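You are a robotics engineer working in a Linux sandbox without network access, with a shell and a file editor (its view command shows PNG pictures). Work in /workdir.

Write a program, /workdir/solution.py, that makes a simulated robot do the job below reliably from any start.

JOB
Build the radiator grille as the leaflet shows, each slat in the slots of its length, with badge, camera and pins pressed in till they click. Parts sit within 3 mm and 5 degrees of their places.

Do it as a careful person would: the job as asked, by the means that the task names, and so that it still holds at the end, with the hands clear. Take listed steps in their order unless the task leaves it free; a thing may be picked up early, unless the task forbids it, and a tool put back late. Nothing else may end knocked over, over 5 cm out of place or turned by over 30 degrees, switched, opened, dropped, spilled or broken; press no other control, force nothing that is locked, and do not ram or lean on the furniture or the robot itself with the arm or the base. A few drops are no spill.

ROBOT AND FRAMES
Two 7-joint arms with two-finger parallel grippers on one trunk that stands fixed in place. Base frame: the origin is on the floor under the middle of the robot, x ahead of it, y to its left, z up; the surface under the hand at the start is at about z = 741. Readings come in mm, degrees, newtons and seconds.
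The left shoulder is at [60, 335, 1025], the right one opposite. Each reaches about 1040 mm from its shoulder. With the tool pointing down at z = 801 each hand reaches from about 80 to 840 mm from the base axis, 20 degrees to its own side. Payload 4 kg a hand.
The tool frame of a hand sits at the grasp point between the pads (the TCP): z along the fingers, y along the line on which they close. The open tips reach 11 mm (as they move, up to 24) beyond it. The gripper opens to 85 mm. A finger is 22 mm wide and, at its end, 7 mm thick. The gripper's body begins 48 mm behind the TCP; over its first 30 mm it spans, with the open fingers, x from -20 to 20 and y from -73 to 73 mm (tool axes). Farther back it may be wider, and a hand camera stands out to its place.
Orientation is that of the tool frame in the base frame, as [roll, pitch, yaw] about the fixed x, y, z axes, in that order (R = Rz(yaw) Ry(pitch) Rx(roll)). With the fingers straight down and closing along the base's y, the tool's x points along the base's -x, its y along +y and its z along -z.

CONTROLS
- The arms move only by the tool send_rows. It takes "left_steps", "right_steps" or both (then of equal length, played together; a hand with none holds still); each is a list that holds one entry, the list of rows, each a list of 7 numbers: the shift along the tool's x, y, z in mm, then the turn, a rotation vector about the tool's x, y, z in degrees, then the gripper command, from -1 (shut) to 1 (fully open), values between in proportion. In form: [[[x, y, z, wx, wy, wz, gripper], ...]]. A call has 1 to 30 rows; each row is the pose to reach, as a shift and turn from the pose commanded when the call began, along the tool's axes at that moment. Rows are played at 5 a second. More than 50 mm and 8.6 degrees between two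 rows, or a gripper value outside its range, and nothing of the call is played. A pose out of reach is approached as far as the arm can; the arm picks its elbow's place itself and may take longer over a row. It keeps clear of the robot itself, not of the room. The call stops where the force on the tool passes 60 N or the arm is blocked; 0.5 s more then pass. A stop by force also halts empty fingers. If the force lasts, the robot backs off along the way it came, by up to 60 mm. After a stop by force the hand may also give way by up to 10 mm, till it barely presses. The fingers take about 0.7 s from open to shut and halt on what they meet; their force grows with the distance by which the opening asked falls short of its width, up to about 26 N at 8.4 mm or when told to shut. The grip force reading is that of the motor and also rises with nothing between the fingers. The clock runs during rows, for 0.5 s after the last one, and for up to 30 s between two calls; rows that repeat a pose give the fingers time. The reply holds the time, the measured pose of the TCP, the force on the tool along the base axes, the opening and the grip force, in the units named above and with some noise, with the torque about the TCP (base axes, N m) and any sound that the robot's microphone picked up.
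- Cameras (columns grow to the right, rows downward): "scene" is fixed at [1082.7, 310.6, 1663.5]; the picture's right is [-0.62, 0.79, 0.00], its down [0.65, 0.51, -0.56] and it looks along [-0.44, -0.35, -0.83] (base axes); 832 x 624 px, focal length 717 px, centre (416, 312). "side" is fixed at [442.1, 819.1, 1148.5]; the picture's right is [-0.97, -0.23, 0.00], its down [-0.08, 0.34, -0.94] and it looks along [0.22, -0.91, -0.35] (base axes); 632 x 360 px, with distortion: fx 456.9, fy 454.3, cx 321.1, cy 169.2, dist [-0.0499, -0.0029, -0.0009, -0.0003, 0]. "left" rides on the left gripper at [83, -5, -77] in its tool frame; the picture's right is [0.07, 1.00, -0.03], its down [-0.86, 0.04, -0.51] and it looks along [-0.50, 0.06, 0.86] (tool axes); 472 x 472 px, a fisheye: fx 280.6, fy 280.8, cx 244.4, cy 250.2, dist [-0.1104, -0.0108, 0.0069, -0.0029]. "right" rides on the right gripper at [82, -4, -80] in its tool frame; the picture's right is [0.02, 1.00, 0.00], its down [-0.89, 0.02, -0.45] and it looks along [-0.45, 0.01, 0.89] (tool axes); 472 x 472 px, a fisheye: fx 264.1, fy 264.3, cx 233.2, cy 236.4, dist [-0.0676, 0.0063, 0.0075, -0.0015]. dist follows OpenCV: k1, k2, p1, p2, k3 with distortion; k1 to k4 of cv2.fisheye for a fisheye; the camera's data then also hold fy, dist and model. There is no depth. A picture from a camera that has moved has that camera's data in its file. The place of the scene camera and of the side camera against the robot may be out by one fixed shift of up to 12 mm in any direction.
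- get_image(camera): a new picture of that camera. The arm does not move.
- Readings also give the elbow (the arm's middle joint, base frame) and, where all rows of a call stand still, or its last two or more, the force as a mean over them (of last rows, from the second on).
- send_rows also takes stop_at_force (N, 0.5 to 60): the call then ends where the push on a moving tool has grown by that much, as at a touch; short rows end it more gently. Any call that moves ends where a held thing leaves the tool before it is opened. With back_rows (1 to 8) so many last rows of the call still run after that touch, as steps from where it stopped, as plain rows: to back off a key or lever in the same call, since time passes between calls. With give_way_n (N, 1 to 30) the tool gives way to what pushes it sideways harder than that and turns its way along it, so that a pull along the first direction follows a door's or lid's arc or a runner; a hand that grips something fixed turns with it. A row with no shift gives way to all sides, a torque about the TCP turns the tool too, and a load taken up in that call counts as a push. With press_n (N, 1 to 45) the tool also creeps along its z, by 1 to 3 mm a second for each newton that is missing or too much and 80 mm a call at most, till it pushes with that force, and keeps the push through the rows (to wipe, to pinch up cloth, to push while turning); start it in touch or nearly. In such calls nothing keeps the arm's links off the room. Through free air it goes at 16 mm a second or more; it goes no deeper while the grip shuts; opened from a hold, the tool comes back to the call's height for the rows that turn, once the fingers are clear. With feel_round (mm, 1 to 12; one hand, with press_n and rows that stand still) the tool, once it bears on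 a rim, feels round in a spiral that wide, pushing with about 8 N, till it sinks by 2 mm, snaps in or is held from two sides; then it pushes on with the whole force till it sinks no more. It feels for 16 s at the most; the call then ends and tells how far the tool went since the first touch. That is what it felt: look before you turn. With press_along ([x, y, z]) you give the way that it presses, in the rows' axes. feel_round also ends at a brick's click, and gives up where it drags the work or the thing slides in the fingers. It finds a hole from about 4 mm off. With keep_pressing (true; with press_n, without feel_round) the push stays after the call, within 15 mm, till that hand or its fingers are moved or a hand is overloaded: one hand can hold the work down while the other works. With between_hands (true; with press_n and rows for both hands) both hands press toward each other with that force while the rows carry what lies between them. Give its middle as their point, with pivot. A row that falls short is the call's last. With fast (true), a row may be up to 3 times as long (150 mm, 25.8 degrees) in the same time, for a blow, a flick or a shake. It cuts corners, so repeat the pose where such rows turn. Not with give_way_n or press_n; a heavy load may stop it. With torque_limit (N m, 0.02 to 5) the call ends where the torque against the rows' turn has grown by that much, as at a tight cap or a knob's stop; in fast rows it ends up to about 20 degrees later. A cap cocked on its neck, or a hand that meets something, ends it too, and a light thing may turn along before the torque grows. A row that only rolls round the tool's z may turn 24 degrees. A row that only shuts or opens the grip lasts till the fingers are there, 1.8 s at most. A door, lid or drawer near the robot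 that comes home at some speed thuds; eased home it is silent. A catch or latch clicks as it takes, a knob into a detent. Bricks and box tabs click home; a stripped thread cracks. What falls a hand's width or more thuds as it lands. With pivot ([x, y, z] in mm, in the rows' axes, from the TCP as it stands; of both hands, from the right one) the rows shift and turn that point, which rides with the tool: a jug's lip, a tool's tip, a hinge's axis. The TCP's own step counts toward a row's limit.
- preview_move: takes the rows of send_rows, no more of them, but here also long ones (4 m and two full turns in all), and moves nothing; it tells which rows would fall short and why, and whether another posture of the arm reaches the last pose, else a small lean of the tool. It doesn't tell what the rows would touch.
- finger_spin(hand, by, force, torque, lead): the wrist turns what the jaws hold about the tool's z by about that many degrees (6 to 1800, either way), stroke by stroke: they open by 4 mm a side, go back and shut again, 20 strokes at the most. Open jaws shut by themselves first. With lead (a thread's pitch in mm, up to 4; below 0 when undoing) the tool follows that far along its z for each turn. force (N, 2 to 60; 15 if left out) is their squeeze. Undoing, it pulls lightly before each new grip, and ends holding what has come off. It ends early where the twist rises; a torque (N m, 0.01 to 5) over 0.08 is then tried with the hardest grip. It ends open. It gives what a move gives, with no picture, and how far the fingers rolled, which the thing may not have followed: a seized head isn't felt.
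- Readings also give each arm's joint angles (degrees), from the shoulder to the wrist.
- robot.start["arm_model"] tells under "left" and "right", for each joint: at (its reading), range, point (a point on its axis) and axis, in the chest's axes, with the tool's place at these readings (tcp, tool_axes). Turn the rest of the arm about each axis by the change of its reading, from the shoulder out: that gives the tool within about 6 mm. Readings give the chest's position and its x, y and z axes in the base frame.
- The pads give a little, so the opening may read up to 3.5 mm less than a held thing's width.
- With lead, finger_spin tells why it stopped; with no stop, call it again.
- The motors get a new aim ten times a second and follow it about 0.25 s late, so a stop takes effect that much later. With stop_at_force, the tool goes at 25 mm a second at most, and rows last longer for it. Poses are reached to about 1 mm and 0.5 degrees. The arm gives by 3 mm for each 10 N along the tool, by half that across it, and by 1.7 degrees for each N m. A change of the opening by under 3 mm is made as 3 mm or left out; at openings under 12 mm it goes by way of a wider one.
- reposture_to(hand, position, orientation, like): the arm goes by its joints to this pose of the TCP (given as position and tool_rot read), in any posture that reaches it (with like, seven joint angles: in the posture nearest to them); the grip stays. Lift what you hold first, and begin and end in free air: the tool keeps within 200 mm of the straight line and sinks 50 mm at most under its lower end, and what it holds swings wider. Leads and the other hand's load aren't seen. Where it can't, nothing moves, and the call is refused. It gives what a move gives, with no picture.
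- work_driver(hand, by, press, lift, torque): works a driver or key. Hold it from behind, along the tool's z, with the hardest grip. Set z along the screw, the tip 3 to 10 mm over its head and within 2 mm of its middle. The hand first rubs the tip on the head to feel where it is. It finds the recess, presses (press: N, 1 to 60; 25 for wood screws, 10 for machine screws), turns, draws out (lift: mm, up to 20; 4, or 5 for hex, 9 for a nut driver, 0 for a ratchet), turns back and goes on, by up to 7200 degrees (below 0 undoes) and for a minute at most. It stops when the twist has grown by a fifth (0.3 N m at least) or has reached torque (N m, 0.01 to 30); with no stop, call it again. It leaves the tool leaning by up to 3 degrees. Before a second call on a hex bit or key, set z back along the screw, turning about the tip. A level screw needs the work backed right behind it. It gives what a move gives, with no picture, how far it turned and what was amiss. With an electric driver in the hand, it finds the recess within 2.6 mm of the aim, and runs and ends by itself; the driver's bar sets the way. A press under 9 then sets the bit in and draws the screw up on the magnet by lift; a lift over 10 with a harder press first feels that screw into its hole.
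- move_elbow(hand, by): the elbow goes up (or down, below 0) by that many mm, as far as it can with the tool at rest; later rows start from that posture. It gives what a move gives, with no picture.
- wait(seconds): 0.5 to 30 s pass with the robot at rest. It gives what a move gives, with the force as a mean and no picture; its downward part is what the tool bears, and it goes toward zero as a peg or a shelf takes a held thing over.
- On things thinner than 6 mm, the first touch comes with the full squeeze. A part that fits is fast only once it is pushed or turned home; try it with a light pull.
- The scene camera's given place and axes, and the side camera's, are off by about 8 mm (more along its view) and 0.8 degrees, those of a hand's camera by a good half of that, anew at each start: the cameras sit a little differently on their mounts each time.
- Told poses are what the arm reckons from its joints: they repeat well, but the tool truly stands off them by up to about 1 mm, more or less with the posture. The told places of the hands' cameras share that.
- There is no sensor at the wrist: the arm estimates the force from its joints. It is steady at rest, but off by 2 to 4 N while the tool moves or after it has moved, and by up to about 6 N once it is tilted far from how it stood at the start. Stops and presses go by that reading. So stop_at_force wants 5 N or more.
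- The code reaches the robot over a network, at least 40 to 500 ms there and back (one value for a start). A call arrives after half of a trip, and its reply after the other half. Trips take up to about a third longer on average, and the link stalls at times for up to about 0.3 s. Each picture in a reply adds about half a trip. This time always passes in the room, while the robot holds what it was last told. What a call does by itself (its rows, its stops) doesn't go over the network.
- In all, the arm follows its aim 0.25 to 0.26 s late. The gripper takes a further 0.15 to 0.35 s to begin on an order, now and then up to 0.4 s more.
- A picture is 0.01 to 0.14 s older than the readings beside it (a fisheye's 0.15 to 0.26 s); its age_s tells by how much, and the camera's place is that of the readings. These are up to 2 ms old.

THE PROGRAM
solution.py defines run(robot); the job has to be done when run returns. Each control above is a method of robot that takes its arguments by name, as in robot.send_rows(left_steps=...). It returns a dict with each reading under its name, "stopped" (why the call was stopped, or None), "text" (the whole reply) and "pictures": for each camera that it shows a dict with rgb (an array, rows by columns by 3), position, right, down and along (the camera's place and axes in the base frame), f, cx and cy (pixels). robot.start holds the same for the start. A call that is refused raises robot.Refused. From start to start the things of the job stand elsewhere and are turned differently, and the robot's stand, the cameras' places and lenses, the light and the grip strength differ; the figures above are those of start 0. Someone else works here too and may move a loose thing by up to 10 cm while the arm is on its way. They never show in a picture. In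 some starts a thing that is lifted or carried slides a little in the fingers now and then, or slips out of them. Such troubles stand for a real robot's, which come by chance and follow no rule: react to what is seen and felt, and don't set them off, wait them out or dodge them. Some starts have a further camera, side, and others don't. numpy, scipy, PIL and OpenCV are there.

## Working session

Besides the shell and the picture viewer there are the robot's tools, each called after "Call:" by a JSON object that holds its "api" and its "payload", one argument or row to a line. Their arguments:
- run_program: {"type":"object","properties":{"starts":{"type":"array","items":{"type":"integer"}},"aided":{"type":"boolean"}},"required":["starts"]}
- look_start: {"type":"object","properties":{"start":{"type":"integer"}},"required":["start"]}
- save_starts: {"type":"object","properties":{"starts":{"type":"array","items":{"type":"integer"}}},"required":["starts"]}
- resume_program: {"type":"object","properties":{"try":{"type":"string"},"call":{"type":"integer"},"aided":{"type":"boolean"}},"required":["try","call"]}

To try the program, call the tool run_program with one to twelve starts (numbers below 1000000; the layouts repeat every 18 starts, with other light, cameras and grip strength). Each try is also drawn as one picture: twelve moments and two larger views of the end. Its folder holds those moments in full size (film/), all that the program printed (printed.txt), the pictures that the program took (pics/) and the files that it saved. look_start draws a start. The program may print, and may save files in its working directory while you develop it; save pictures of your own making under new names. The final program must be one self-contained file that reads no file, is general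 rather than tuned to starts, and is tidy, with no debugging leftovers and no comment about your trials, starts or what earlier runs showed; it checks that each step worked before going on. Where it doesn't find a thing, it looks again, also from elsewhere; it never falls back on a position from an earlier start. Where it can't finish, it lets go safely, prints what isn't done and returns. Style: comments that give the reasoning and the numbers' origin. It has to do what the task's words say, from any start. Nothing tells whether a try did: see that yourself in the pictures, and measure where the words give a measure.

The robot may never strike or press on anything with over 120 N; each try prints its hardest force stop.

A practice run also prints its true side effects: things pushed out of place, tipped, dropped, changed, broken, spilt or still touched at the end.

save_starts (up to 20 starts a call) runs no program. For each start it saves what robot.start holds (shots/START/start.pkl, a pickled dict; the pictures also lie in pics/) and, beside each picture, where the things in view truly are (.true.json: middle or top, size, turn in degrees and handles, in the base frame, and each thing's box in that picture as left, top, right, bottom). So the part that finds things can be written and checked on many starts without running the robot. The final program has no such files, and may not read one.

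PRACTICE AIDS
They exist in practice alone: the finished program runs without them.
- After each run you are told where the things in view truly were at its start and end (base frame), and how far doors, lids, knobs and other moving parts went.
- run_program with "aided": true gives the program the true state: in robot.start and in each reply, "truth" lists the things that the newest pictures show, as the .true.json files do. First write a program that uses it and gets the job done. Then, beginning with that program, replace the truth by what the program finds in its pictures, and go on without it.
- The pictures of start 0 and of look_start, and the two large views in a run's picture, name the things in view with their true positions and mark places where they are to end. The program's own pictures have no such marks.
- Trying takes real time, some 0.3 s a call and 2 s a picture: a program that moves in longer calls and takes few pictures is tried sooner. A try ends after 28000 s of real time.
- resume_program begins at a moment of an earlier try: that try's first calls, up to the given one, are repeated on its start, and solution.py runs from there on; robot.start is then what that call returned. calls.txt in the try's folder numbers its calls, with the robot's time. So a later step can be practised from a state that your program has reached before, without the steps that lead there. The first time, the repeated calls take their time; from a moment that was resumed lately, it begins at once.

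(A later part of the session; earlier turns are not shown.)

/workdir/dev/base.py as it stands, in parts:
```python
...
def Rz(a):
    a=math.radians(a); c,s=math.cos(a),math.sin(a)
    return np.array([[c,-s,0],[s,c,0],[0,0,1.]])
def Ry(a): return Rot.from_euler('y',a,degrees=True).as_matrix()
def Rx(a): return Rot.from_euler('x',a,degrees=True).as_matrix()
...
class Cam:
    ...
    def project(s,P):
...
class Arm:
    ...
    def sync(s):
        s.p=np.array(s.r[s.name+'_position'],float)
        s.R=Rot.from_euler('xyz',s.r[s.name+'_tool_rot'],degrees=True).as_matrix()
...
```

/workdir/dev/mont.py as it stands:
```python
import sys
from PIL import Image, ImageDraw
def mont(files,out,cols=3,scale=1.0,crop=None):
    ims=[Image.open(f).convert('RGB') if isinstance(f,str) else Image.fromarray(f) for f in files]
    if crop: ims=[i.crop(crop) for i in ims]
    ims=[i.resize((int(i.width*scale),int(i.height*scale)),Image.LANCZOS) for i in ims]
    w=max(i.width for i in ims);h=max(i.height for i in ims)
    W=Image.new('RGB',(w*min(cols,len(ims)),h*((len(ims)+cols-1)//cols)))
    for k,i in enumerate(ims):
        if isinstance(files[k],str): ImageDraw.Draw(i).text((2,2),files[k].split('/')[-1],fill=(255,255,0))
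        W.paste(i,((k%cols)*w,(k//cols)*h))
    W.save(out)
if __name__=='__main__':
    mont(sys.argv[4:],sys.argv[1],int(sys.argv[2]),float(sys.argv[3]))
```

View /workdir/v/leaf.png

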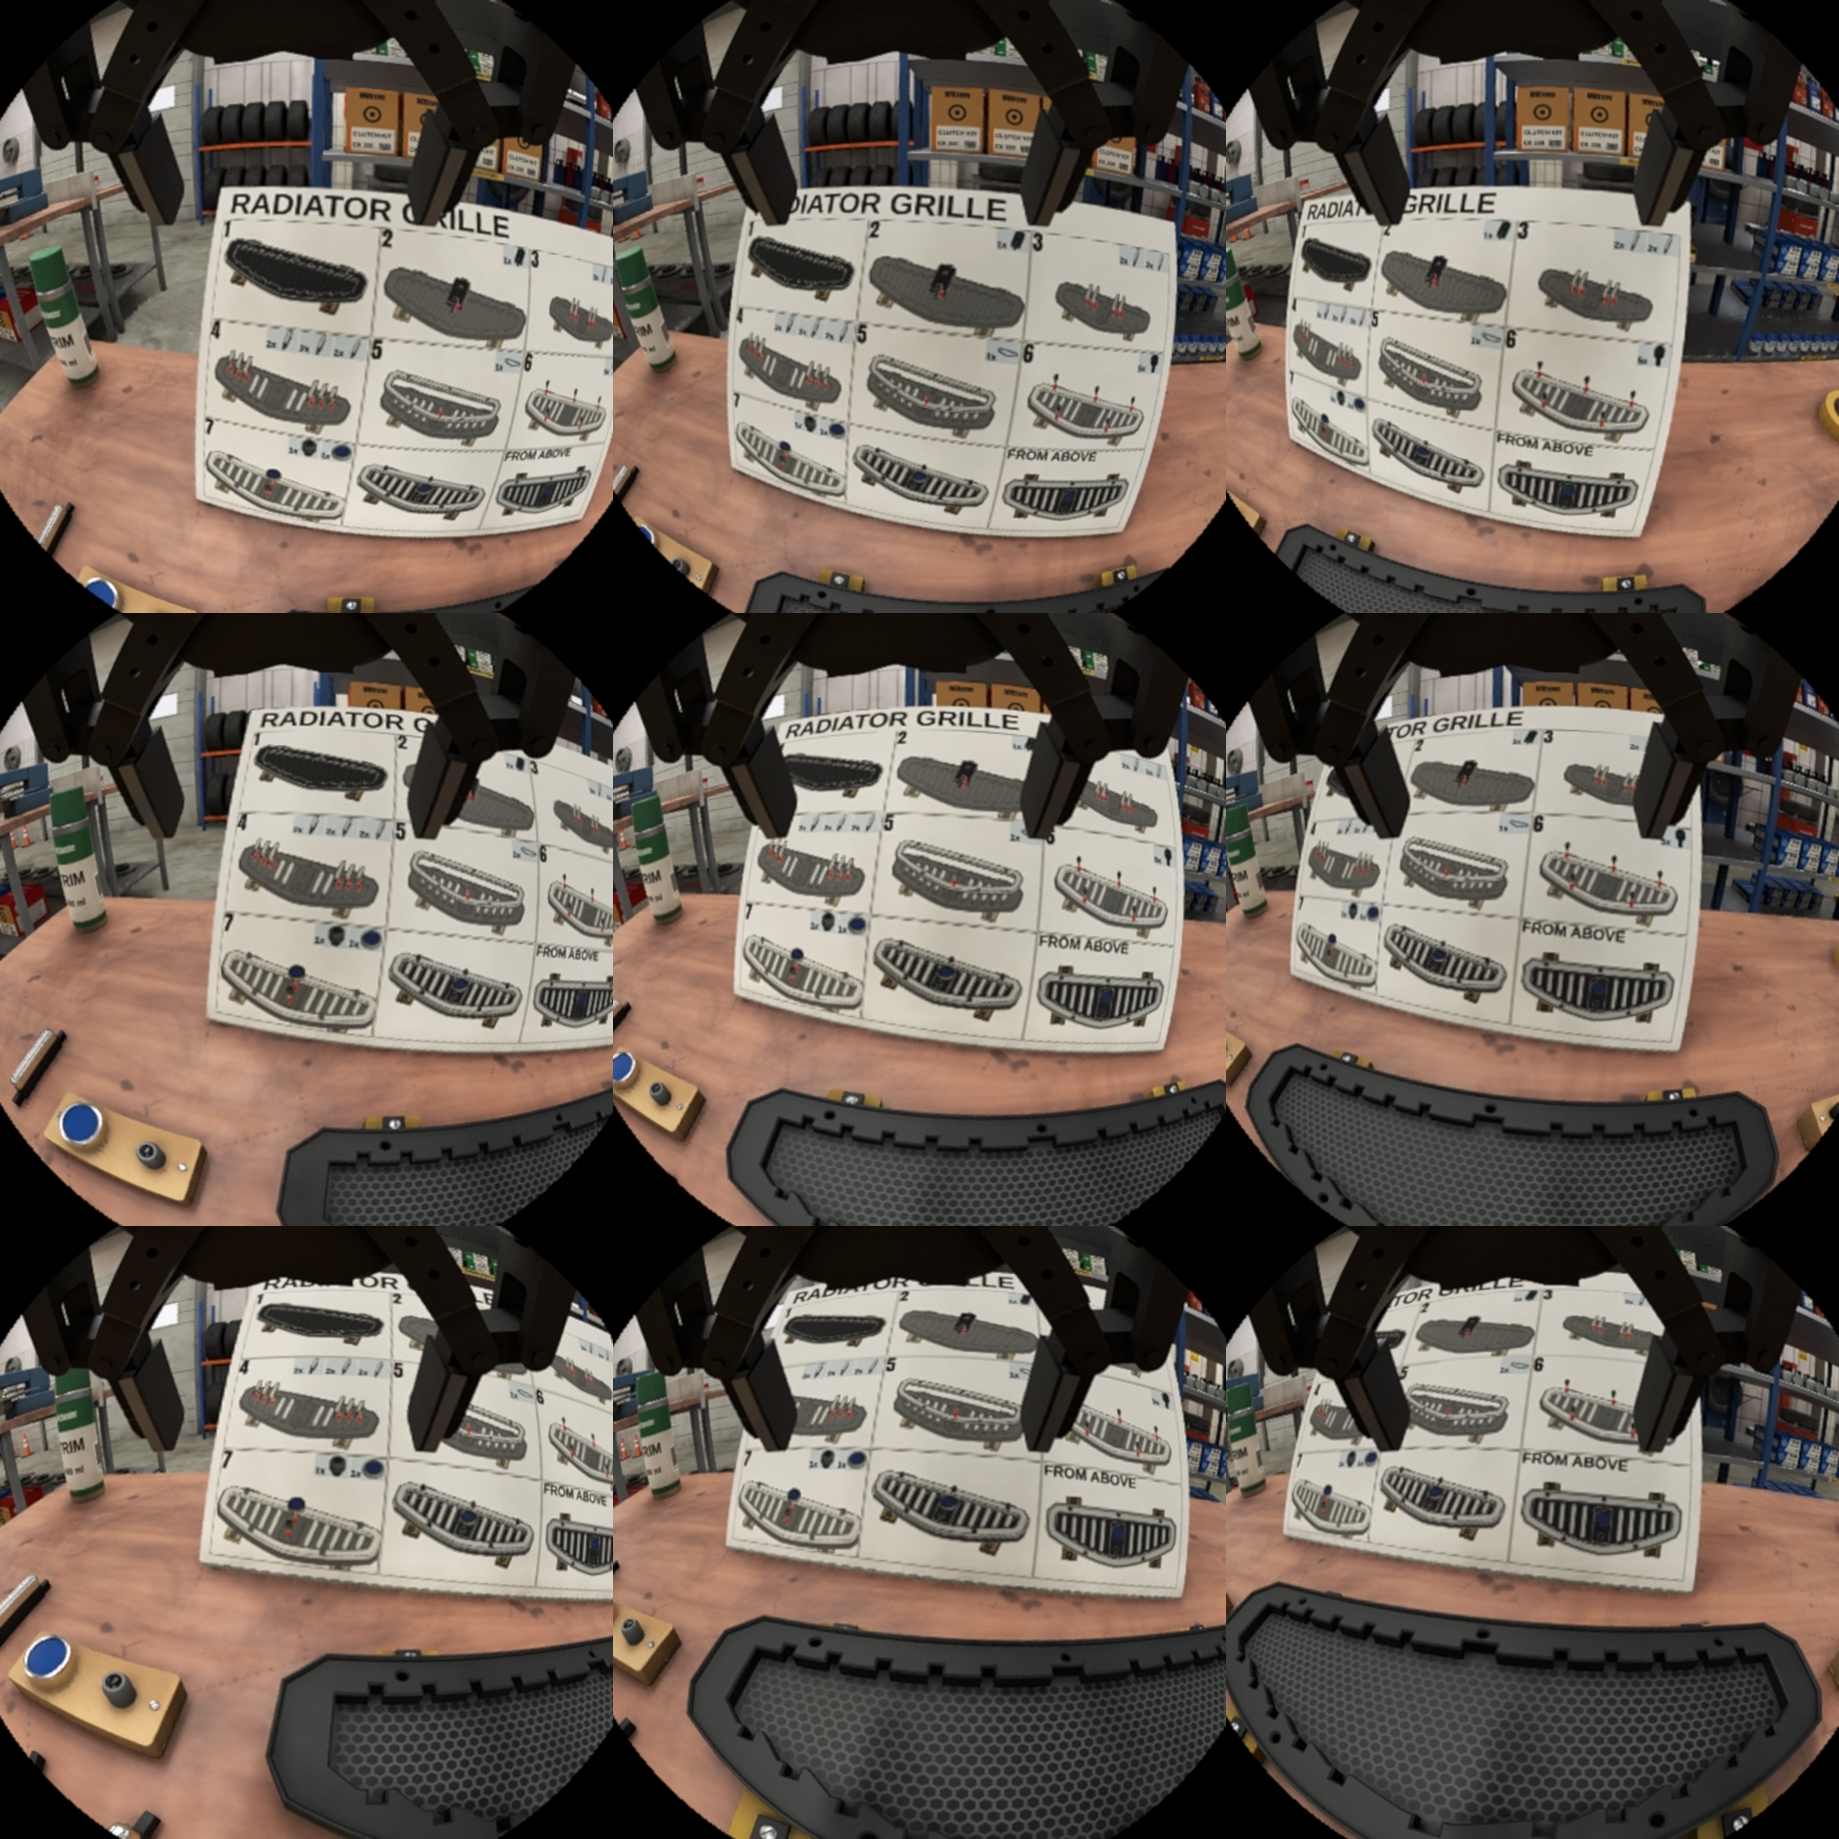

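```bash
cd /workdir; P=runs/002_start0/pics; python dev/mont.py v/m.png 3 1.1 $P/027_right.png $P/032_right.png $P/040_right.png $P/044_right.png $P/047_right.png $P/050_right.png $P/052_left.png $P/055_left.png $P/057_left.png
```

```text
(no output)
```

View /workdir/v/m.png

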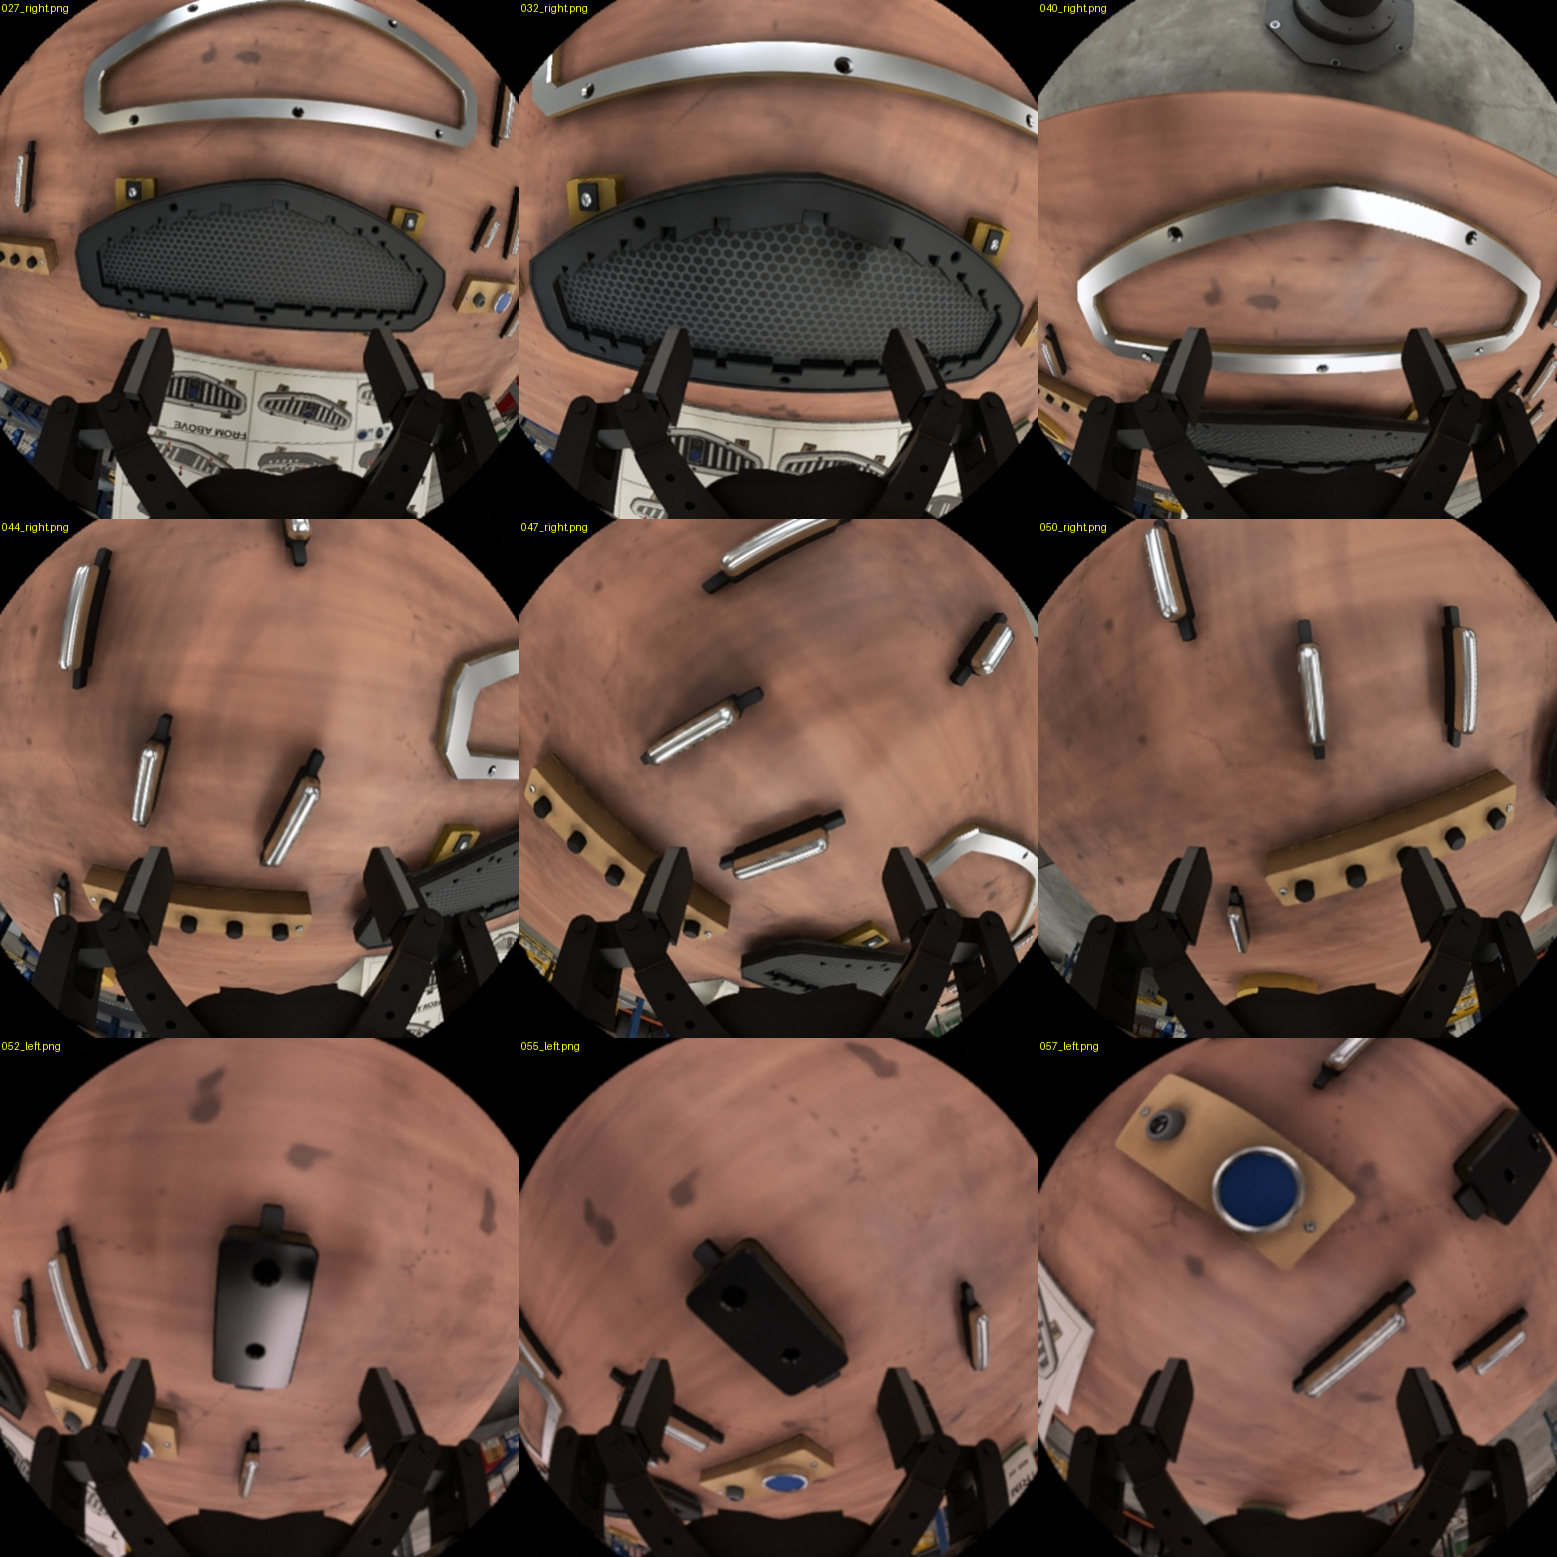

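```bash
cd /workdir; cat > /tmp/a.py <<'E'
import json,glob,pickle,sys
sys.path.insert(0,'dev')
from base import *
for s in range(18):
    d={}
    for f in glob.glob(f'shots/{s}/pics/*.true.json'):
        for t in json.load(open(f))['things']:
            d[(t['name'],tuple(t['centre']))]=t
    T=list(d.values())
    g=lambda n:[t for t in T if n in t['name']]
    su=g('surround')[0]; b=g('bar')[0]; ba=g('badge')[0]
    sl=g('slat')
    st=pickle.load(open(f'shots/{s}/start.pkl','rb'))
    print(s,'z',su['foot_top_z'][0],'L',su['size'][0],'sur',su['centre'][:2],su['yaw']+90,'bar',b['centre'][:2],b['yaw']+90,'badge',ba['centre'][:2],ba['yaw']+90,'n',len(sl),len(g('pin')),'slyaw',sorted(int(t['yaw']%180-90) for t in sl),'tilt',max(t['tilt'] for t in T))
    X=np.array([t['centre'] for t in sl]); 
    o=''
    for h in('left','right'):
        c=Cam(st['pictures'][h]); R=Rot.from_euler('xyz',st[h+'_tool_rot'],degrees=True).as_matrix()
        o+=f" {h[0]} {np.round(st[h+'_position'])} j7 {st[h+'_joint angles'][6]:.0f} cam {(R.T@(c.p-st[h+'_position'])).round()} {(R.T@c.R[:,2]).round(2)} f{c.fx:.0f}"
    print('    ',X.min(0)[:2],X.max(0)[:2],o)
E
python /tmp/a.py; python dev/mont.py v/m.png 6 0.6 shots/{1,2,3,4,5,6,7,8,9,11,12,14}/pics/000_{left,right}.png
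```

```text
0 z 741.0 L 363.0 sur [501.0, -119.0] 0.0 bar [632.0, 267.0] -4.0 badge [737.0, 178.0] -6.0 n 10 2 slyaw [-29, -20, -20, -20, -15, -13, -11, -6, 6, 7] tilt 0
     [ 429. -600.] [782. 351.]  l [ 438.  139. 1079.] j7 142 cam [ 84.  -5. -77.] [-0.5   0.06  0.86] f281 r [ 485. -245. 1068.] j7 144 cam [ 82.  -4. -81.] [-0.45  0.01  0.89] f264
1 z 747.0 L 394.0 sur [527.0, -11.0] -5.0 bar [514.0, 411.0] -7.0 badge [688.0, 333.0] 5.0 n 10 2 slyaw [-29, -20, -17, -13, -8, 5, 10, 21, 25, 52] tilt 0
     [ 467. -454.] [799. 465.]  l [ 506.  198. 1002.] j7 146 cam [ 83.   1. -82.] [-0.36  0.01  0.93] f273 r [ 375. -683.  992.] j7 -131 cam [ 79.  -2. -82.] [-0.46  0.06  0.89] f265
2 z 749.0 L 363.0 sur [524.0, -40.0] -9.0 bar [513.0, 346.0] -8.0 badge [713.0, 261.0] 1.0 n 10 2 slyaw [-28, -18, -4, -1, 7, 13, 19, 21, 25, 25] tilt 0
     [ 456. -484.] [818. 388.]  l [512. 181. 996.] j7 138 cam [ 79.  -5. -79.] [-0.46 -0.06  0.89] f273 r [ 494. -228. 1056.] j7 143 cam [ 81.  -6. -84.] [-0.45 -0.04  0.89] f277
3 z 734.0 L 361.0 sur [550.0, -70.0] 2.0 bar [634.0, 338.0] 10.0 badge [738.0, 236.0] -3.0 n 10 2 slyaw [-33, -18, -13, 4, 10, 11, 18, 20, 24, 28] tilt 0
     [ 457. -534.] [816. 330.]  l [ 518.  164. 1016.] j7 143 cam [ 78.  -6. -78.] [-0.38 -0.06  0.92] f252 r [ 502. -376.  992.] j7 -146 cam [ 77.  -1. -83.] [-0.48  0.04  0.88] f268
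4 z 746.0 L 417.0 sur [508.0, -82.0] 7.0 bar [552.0, 336.0] -33.0 badge [727.0, 232.0] -2.0 n 10 2 slyaw [-36, -29, -21, -17, -17, -14, -6, -4, 12, 16] tilt 0
     [ 492. -488.] [854. 324.]  l [ 502.  208. 1036.] j7 150 cam [ 76.  -0. -77.] [-0.38  0.    0.92] f276 r [ 378. -678. 1004.] j7 -127 cam [ 84.   2. -80.] [-0.45  0.01  0.89] f271
5 z 747.0 L 363.0 sur [531.0, -20.0] -4.0 bar [529.0, 365.0] 4.0 badge [703.0, 307.0] 3.0 n 10 2 slyaw [-20, -20, -17, -16, -9, -6, 2, 13, 20, 31] tilt 0
     [ 500. -370.] [684. 441.]  l [ 432.  158. 1069.] j7 148 cam [ 77.   5. -77.] [-0.37 -0.07  0.93] f277 r [ 490. -236. 1019.] j7 140 cam [ 80.   5. -77.] [-0.43 -0.05  0.9 ] f262
6 z 747.0 L 406.0 sur [517.0, -124.0] -4.0 bar [625.0, 302.0] 14.0 badge [741.0, 190.0] -6.0 n 10 2 slyaw [-42, -20, -15, -15, -11, -10, -8, -2, 8, 20] tilt 0
     [ 428. -601.] [861. 307.]  l [ 440.  133. 1055.] j7 142 cam [ 82.   3. -83.] [-0.43 -0.02  0.9 ] f277 r [ 496. -223. 1026.] j7 139 cam [ 84.   4. -81.] [-0.42  0.01  0.91] f267
7 z 737.0 L 363.0 sur [564.0, -65.0] -1.0 bar [510.0, 368.0] -13.0 badge [737.0, 258.0] -2.0 n 10 2 slyaw [-29, -27, -20, -16, -15, -14, 1, 17, 26, 42] tilt 0
     [ 502. -507.] [844. 422.]  l [ 440.  134. 1058.] j7 141 cam [ 84.  -3. -76.] [-0.39  0.03  0.92] f275 r [ 499. -380. 1016.] j7 -146 cam [ 81.  -6. -80.] [-0.38  0.03  0.92] f259
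8 z 734.0 L 401.0 sur [501.0, -35.0] 2.0 bar [537.0, 428.0] 8.0 badge [696.0, 331.0] 4.0 n 10 2 slyaw [-14, 2, 11, 13, 15, 24, 24, 27, 28, 34] tilt 0
     [ 462. -449.] [701. 494.]  l [376.  15. 998.] j7 126 cam [ 77.  -2. -78.] [-0.47  0.03  0.88] f265 r [ 453. -300. 1062.] j7 142 cam [ 82.  -1. -83.] [-0.46 -0.06  0.88] f271
9 z 740.0 L 364.0 sur [503.0, 5.0] 19.0 bar [467.0, 396.0] 8.0 badge [688.0, 307.0] 3.0 n 10 2 slyaw [-1, 6, 8, 15, 16, 19, 26, 26, 30, 33] tilt 0
     [ 441. -508.] [785. 460.]  l [ 481.  254. 1087.] j7 138 cam [ 82.  -6. -77.] [-0.51  0.04  0.86] f262 r [ 479. -257. 1042.] j7 137 cam [ 82.  -4. -81.] [-0.48 -0.03  0.87] f274
10 z 741.0 L 362.0 sur [567.0, -149.0] 11.0 bar [565.0, 307.0] 23.0 badge [710.0, 240.0] 5.0 n 10 2 slyaw [-27, -13, -13, -10, -7, 5, 12, 21, 33, 33] tilt 0
     [ 533. -534.] [830. 366.]  l [ 507.  196. 1051.] j7 148 cam [ 86.  -3. -82.] [-0.37  0.04  0.93] f266 r [ 387. -671. 1000.] j7 -134 cam [ 84.   3. -77.] [-0.42  0.04  0.91] f266
11 z 749.0 L 418.0 sur [521.0, -76.0] -6.0 bar [605.0, 357.0] -15.0 badge [729.0, 241.0] -2.0 n 10 2 slyaw [-19, -18, -17, -7, -4, -1, 18, 19, 26, 31] tilt 0
     [ 522. -519.] [851. 371.]  l [ 523.  144. 1035.] j7 142 cam [ 80.  -3. -76.] [-0.38 -0.04  0.92] f270 r [ 465. -351. 1028.] j7 148 cam [ 85.   2. -84.] [-0.38  0.02  0.93] f250
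12 z 742.0 L 389.0 sur [492.0, -100.0] -3.0 bar [529.0, 352.0] 18.0 badge [708.0, 268.0] 1.0 n 10 2 slyaw [-26, -15, -13, -5, 3, 12, 13, 23, 25, 34] tilt 0
     [ 457. -554.] [808. 406.]  l [ 455.   68. 1067.] j7 140 cam [ 80.   6. -80.] [-0.42  0.06  0.9 ] f259 r [ 444. -313. 1065.] j7 143 cam [ 84.   3. -82.] [-0.42 -0.04  0.91] f274
13 z 732.0 L 390.0 sur [511.0, -59.0] -9.0 bar [567.0, 428.0] 10.0 badge [711.0, 293.0] 3.0 n 10 2 slyaw [-13, -7, -2, -1, 1, 7, 8, 19, 23, 35] tilt 0
     [ 573. -483.] [806. 414.]  l [486. 244. 987.] j7 141 cam [ 83.   2. -79.] [-0.37  0.02  0.93] f270 r [ 520. -158.  989.] j7 140 cam [ 80.  -1. -80.] [-0.37 -0.06  0.93] f267
14 z 733.0 L 418.0 sur [518.0, -59.0] -9.0 bar [570.0, 389.0] -19.0 badge [718.0, 293.0] 1.0 n 10 2 slyaw [-16, -15, -9, -8, 1, 8, 11, 17, 18, 29] tilt 0
     [ 524. -447.] [795. 443.]  l [496. 223. 996.] j7 147 cam [ 81.  -5. -76.] [-0.5   0.05  0.87] f261 r [ 433. -156. 1081.] j7 144 cam [ 86.  -3. -83.] [-0.5  -0.    0.87] f269
15 z 743.0 L 418.0 sur [509.0, -43.0] 5.0 bar [536.0, 356.0] 9.0 badge [699.0, 302.0] 3.0 n 10 2 slyaw [-18, -17, -14, -13, -3, 10, 21, 21, 29, 29] tilt 0
     [ 534. -473.] [800. 447.]  l [ 522.  151. 1010.] j7 145 cam [ 83.  -1. -77.] [-0.43  0.06  0.9 ] f281 r [ 473. -354. 1074.] j7 -151 cam [ 80.  -1. -78.] [-0.36  0.03  0.93] f270
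16 z 747.0 L 389.0 sur [505.0, -90.0] 2.0 bar [547.0, 293.0] 0.0 badge [746.0, 183.0] -6.0 n 10 2 slyaw [-32, -25, -21, -21, -18, -12, -12, -7, 7, 14] tilt 0
     [ 421. -623.] [813. 310.]  l [ 538.   77. 1000.] j7 142 cam [ 81.   3. -78.] [-0.49 -0.01  0.87] f266 r [ 501. -373. 1017.] j7 -148 cam [ 81.   2. -78.] [-0.5  -0.04  0.87] f249
17 z 747.0 L 395.0 sur [522.0, -84.0] -4.0 bar [509.0, 339.0] -29.0 badge [709.0, 231.0] -4.0 n 10 2 slyaw [-40, -10, -4, 0, 5, 6, 7, 8, 13, 14] tilt 0
     [ 473. -494.] [808. 336.]  l [ 499.  216. 1039.] j7 149 cam [ 76.   2. -77.] [-0.36 -0.07  0.93] f273 r [ 420. -187. 1097.] j7 142 cam [ 79.   5. -81.] [-0.38  0.03  0.93] f263
```

View /workdir/v/m.png

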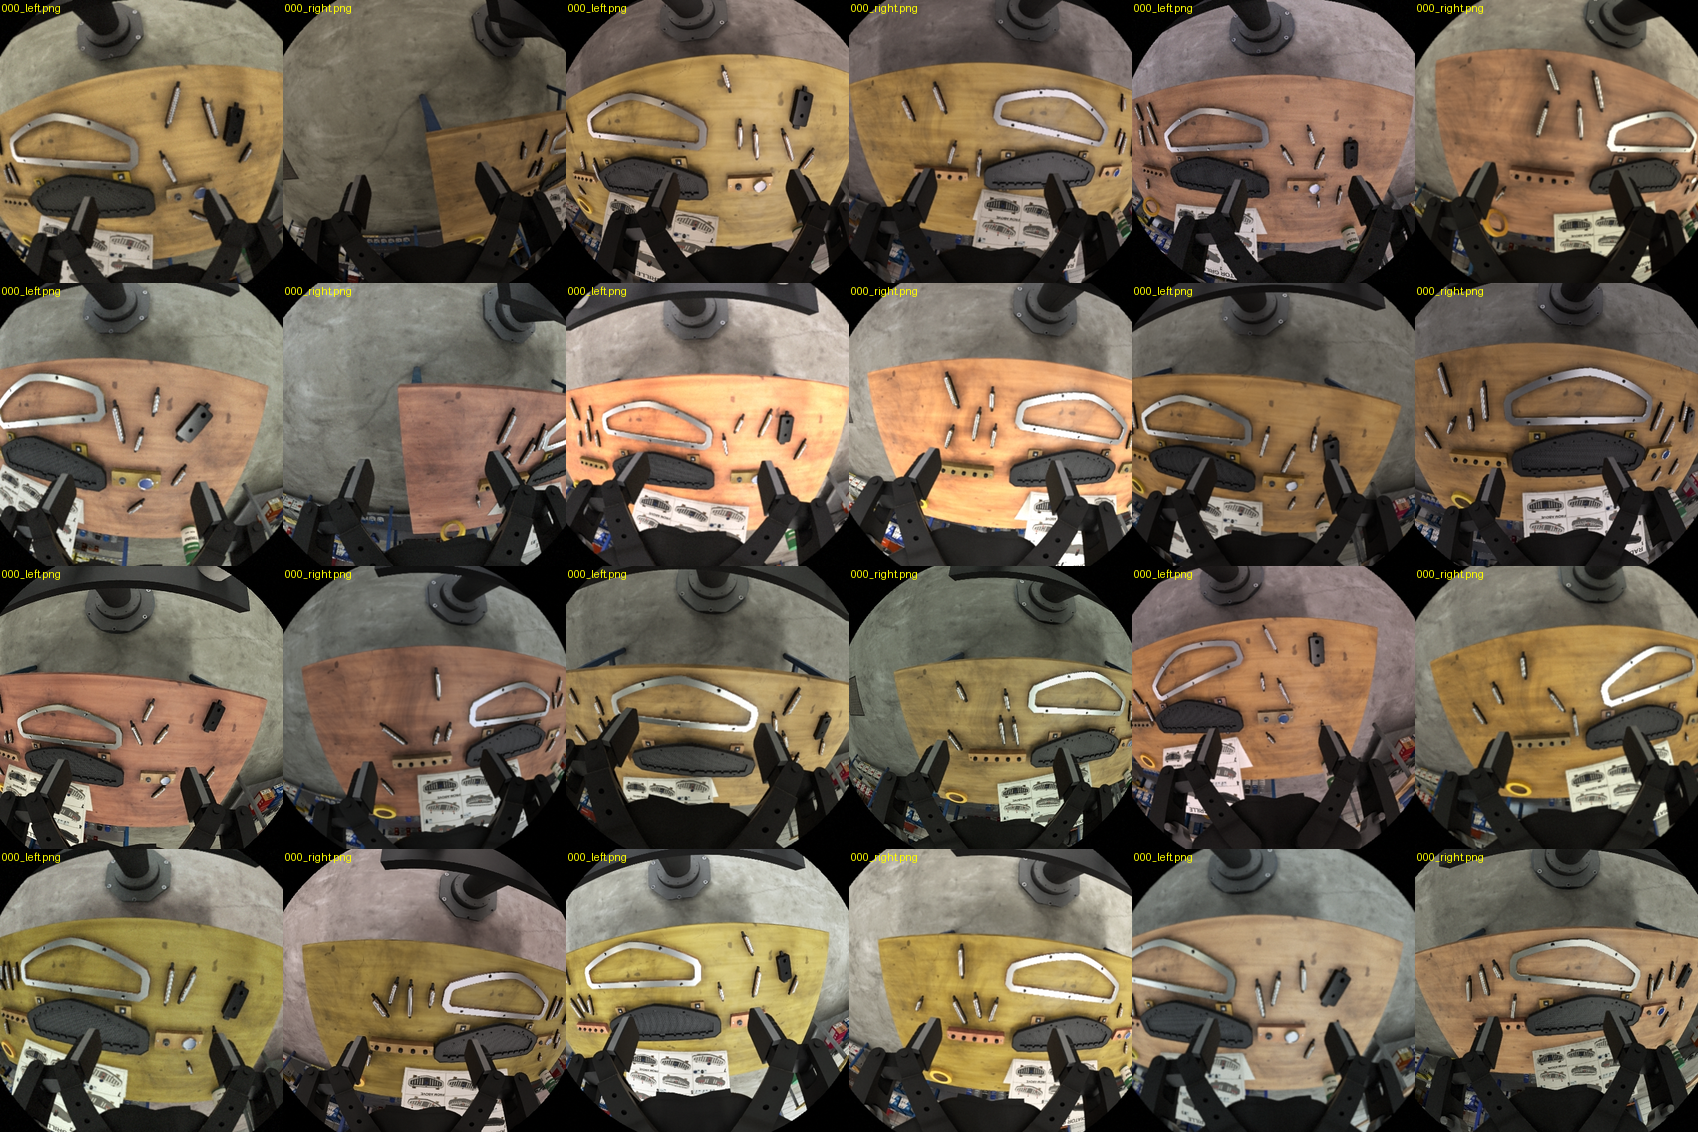

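```bash
cd /workdir; cat > /tmp/e.py <<'E'
import json,glob,pickle,sys
sys.path.insert(0,'dev')
from base import *
from mont import mont
out=[]
for s in range(18):
    st=pickle.load(open(f'shots/{s}/start.pkl','rb'))
    T=json.load(open(f'shots/{s}/pics/000_scene.true.json'))['things']
    z=min(t['foot_top_z'][0] for t in T)
    xs=np.arange(1150,300,-3.);ys=np.arange(700,-800,-3.)
    P=np.stack([*np.meshgrid(xs,ys,indexing='ij'),np.full((len(xs),len(ys)),z)],-1)
    c=Cam(st['pictures']['scene' if s in (0,2,4,5,6,7,8,11,14,15,17) else 'left']);uv=c.project(P).astype(np.float32)
    im=cv2.remap(c.rgb,uv[...,0],uv[...,1],cv2.INTER_LINEAR)
    for x in range(400,1101,100): im[int((1150-x)/3),::4]=(0,255,255) if x!=800 else (255,0,0)
    for y in range(-600,601,200): im[::4,int((700-y)/3)]=(0,255,255) if y else (255,0,0)
    cv2.putText(im,str(s),(5,20),0,0.7,(255,255,0),2)
    out.append(im)
mont(out,'v/m.png',3,1)
E
python /tmp/e.py
```

```text
(no output)
```

View /workdir/v/m.png

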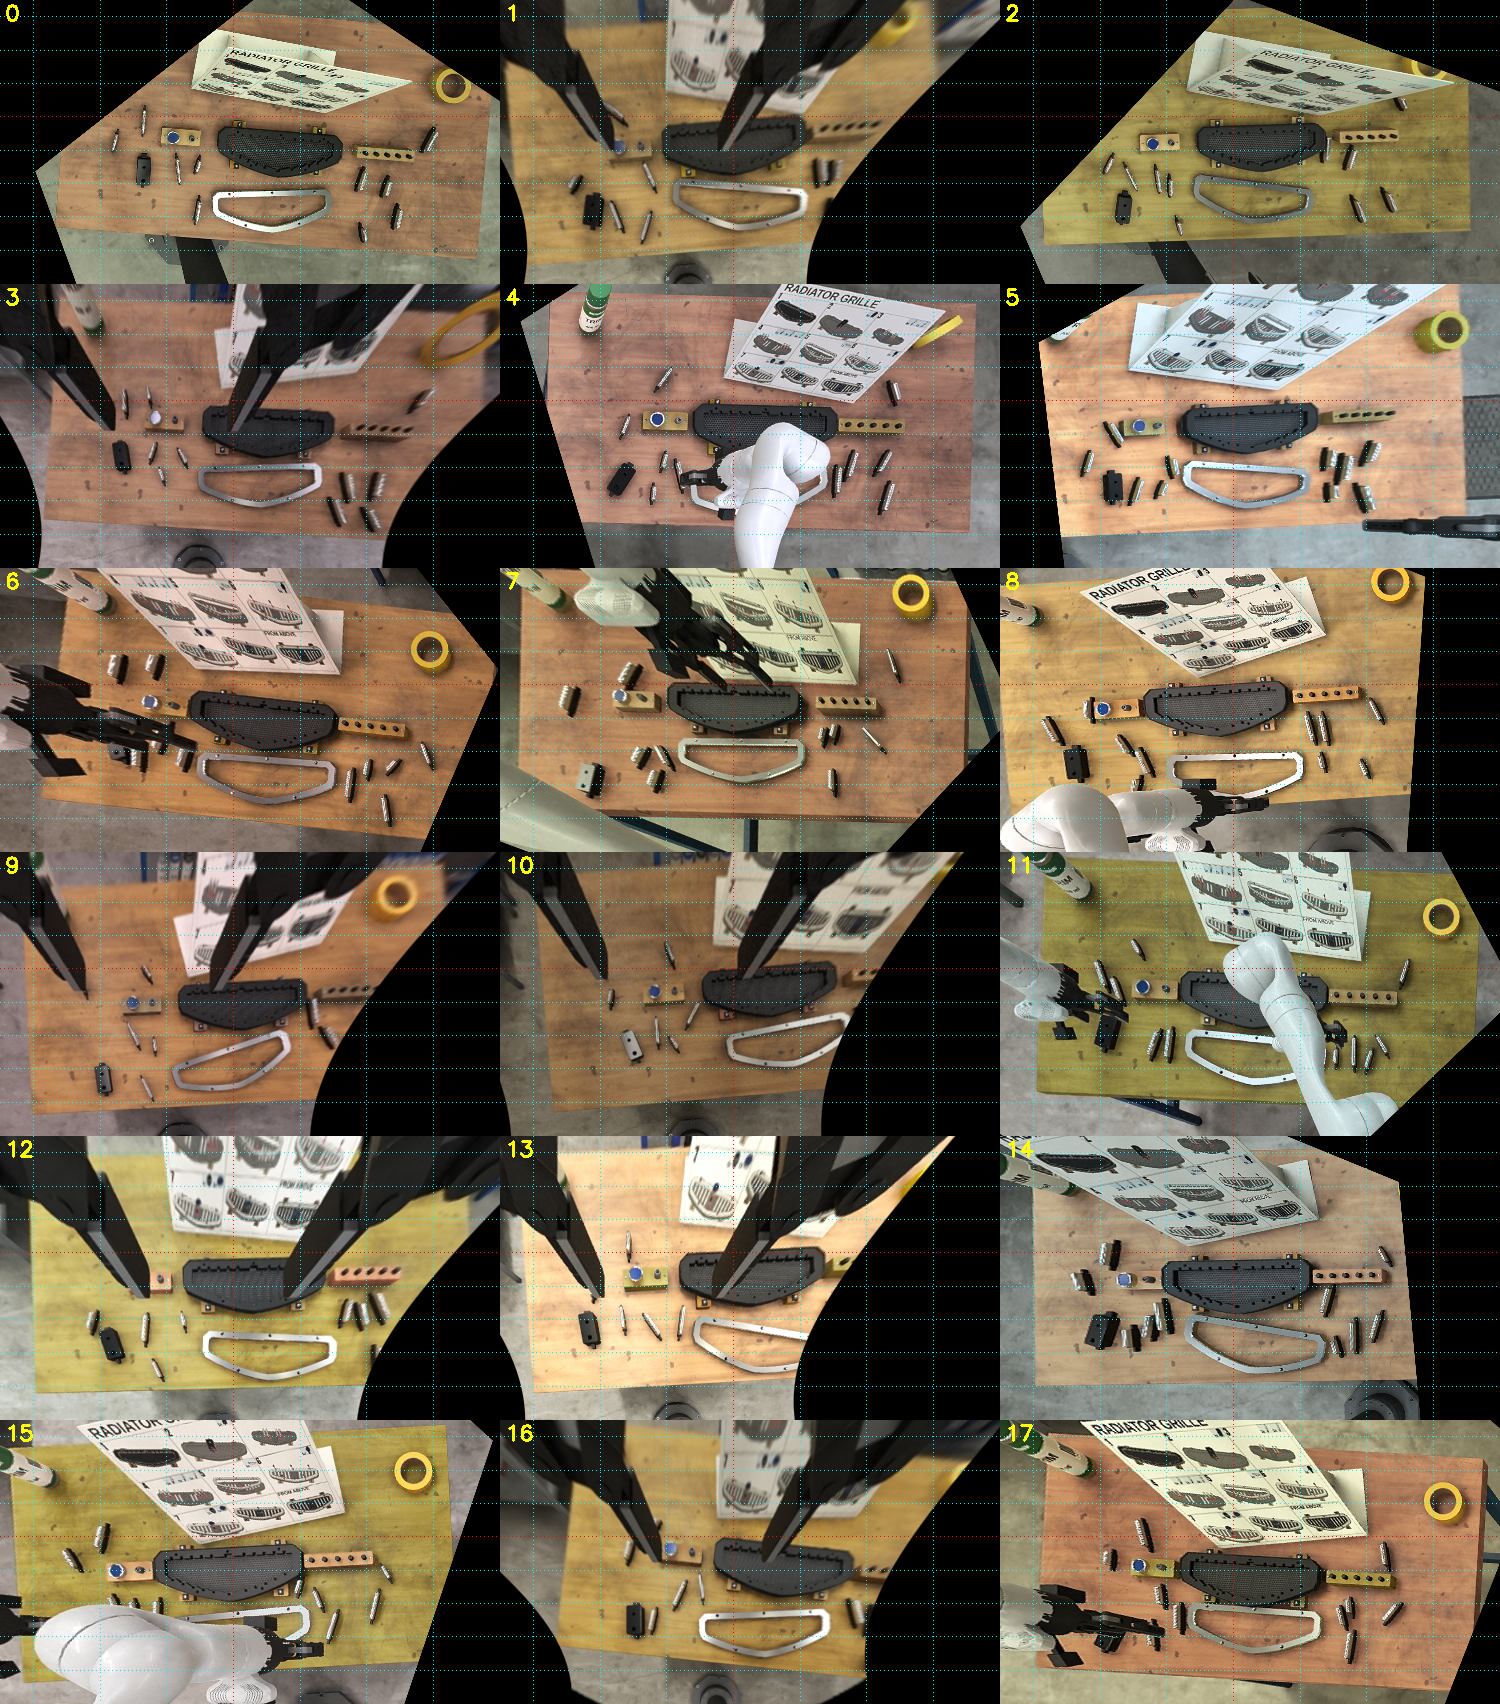

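```bash
cd /workdir; cat > dev/collect1.py <<'E'
import pickle
def tool(yaw,tilt,side=0): return Rz(yaw)@Ry(-tilt)@Rx(side)@np.diag([1.,-1,-1])
class Arm2(Arm):
    def go(s,*a,**k):
        s.sync(); r=super().go(*a,**k); s.sync(); return r
    def flip(s):
        m=s.robot.start['arm_model'][s.name]
        sg=-np.sign(m['at'][6])*np.sign(np.dot(m['axis'][6],m['tool_axes'][2]))
        rows=[[0,0,0,0,0,float(sg*20*i),1] for i in range(1,10)]
        s.r=s.robot.send_rows(**{s.name+'_steps':[rows+rows[-1:]]}); s.sync()
def run(robot):
    L=Arm2(robot,'left'); Rr=Arm2(robot,'right')
    log=[]
    def snap(a,tag):
        r=robot.get_image(camera=a.name)
        log.append((tag,a.name,dict(a.r,pictures=None),r))
        print(tag,a.r['time_s'],a.r[a.name+'_position'],a.r[a.name+'_tool_rot'],a.r[a.name+'_joint angles'],a.r[a.name+'_force'],a.r['stopped'],[k for k in a.r if 'short' in k])
        return r
    def view(a,x,y,z,yaw,tilt,tag):
        R=tool(yaw,tilt); a.go(np.array([x,y,z])-R@[82,0,-80],R,hold=2); snap(a,tag)
    L.go([480,330,1000]); Rr.go([480,-380,1000])
    L.flip(); Rr.flip()
    for a,y in ((L,330),(Rr,-400)):
        for x,dy,z,yaw,tilt in ((620,0,980,0,20),(560,40,960,75,0),(500,0,960,140,0),(620,0,930,0,-10),(560,-40,960,-75,0),(500,0,960,-140,0),(540,0,940,0,35)):
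            view(a,x,y+dy,z,yaw,tilt,'cal')
        a.go(gap=0,hold=6); snap(a,'shut')
        a.go(gap=25,hold=6); snap(a,'half')
        a.go(gap=85,hold=5)
    for x,y in ((520,430),(780,430),(780,230),(520,230),(560,20),(730,20)):
        view(L,x,y,1010,0,22,'survey')
    view(L,450,450,1050,0,20,'park')
    for x,y in ((520,-530),(780,-530),(760,-330),(520,-330),(560,-120),(730,-120)):
        view(Rr,x,y,1010,0,22,'survey')
    T=robot.start['truth']
    pin=[t for t in T if 'pin' in t['name']][0]; cam=[t for t in T if 'camera' in t['name']][0]
    c=(np.array(pin['centre'])+cam['centre'])/2; z=pin['foot_top_z'][0]-6
    for dy in (-130,0,110):
        for dx in (-45,35):
            view(Rr,c[0]+dx,c[1]+dy,z+170,10,25,'base')
    pickle.dump((dict(robot.start),log),open('log.pkl','wb'))
E
cat dev/base.py dev/collect1.py > solution.py
```

```text
(no output)
```

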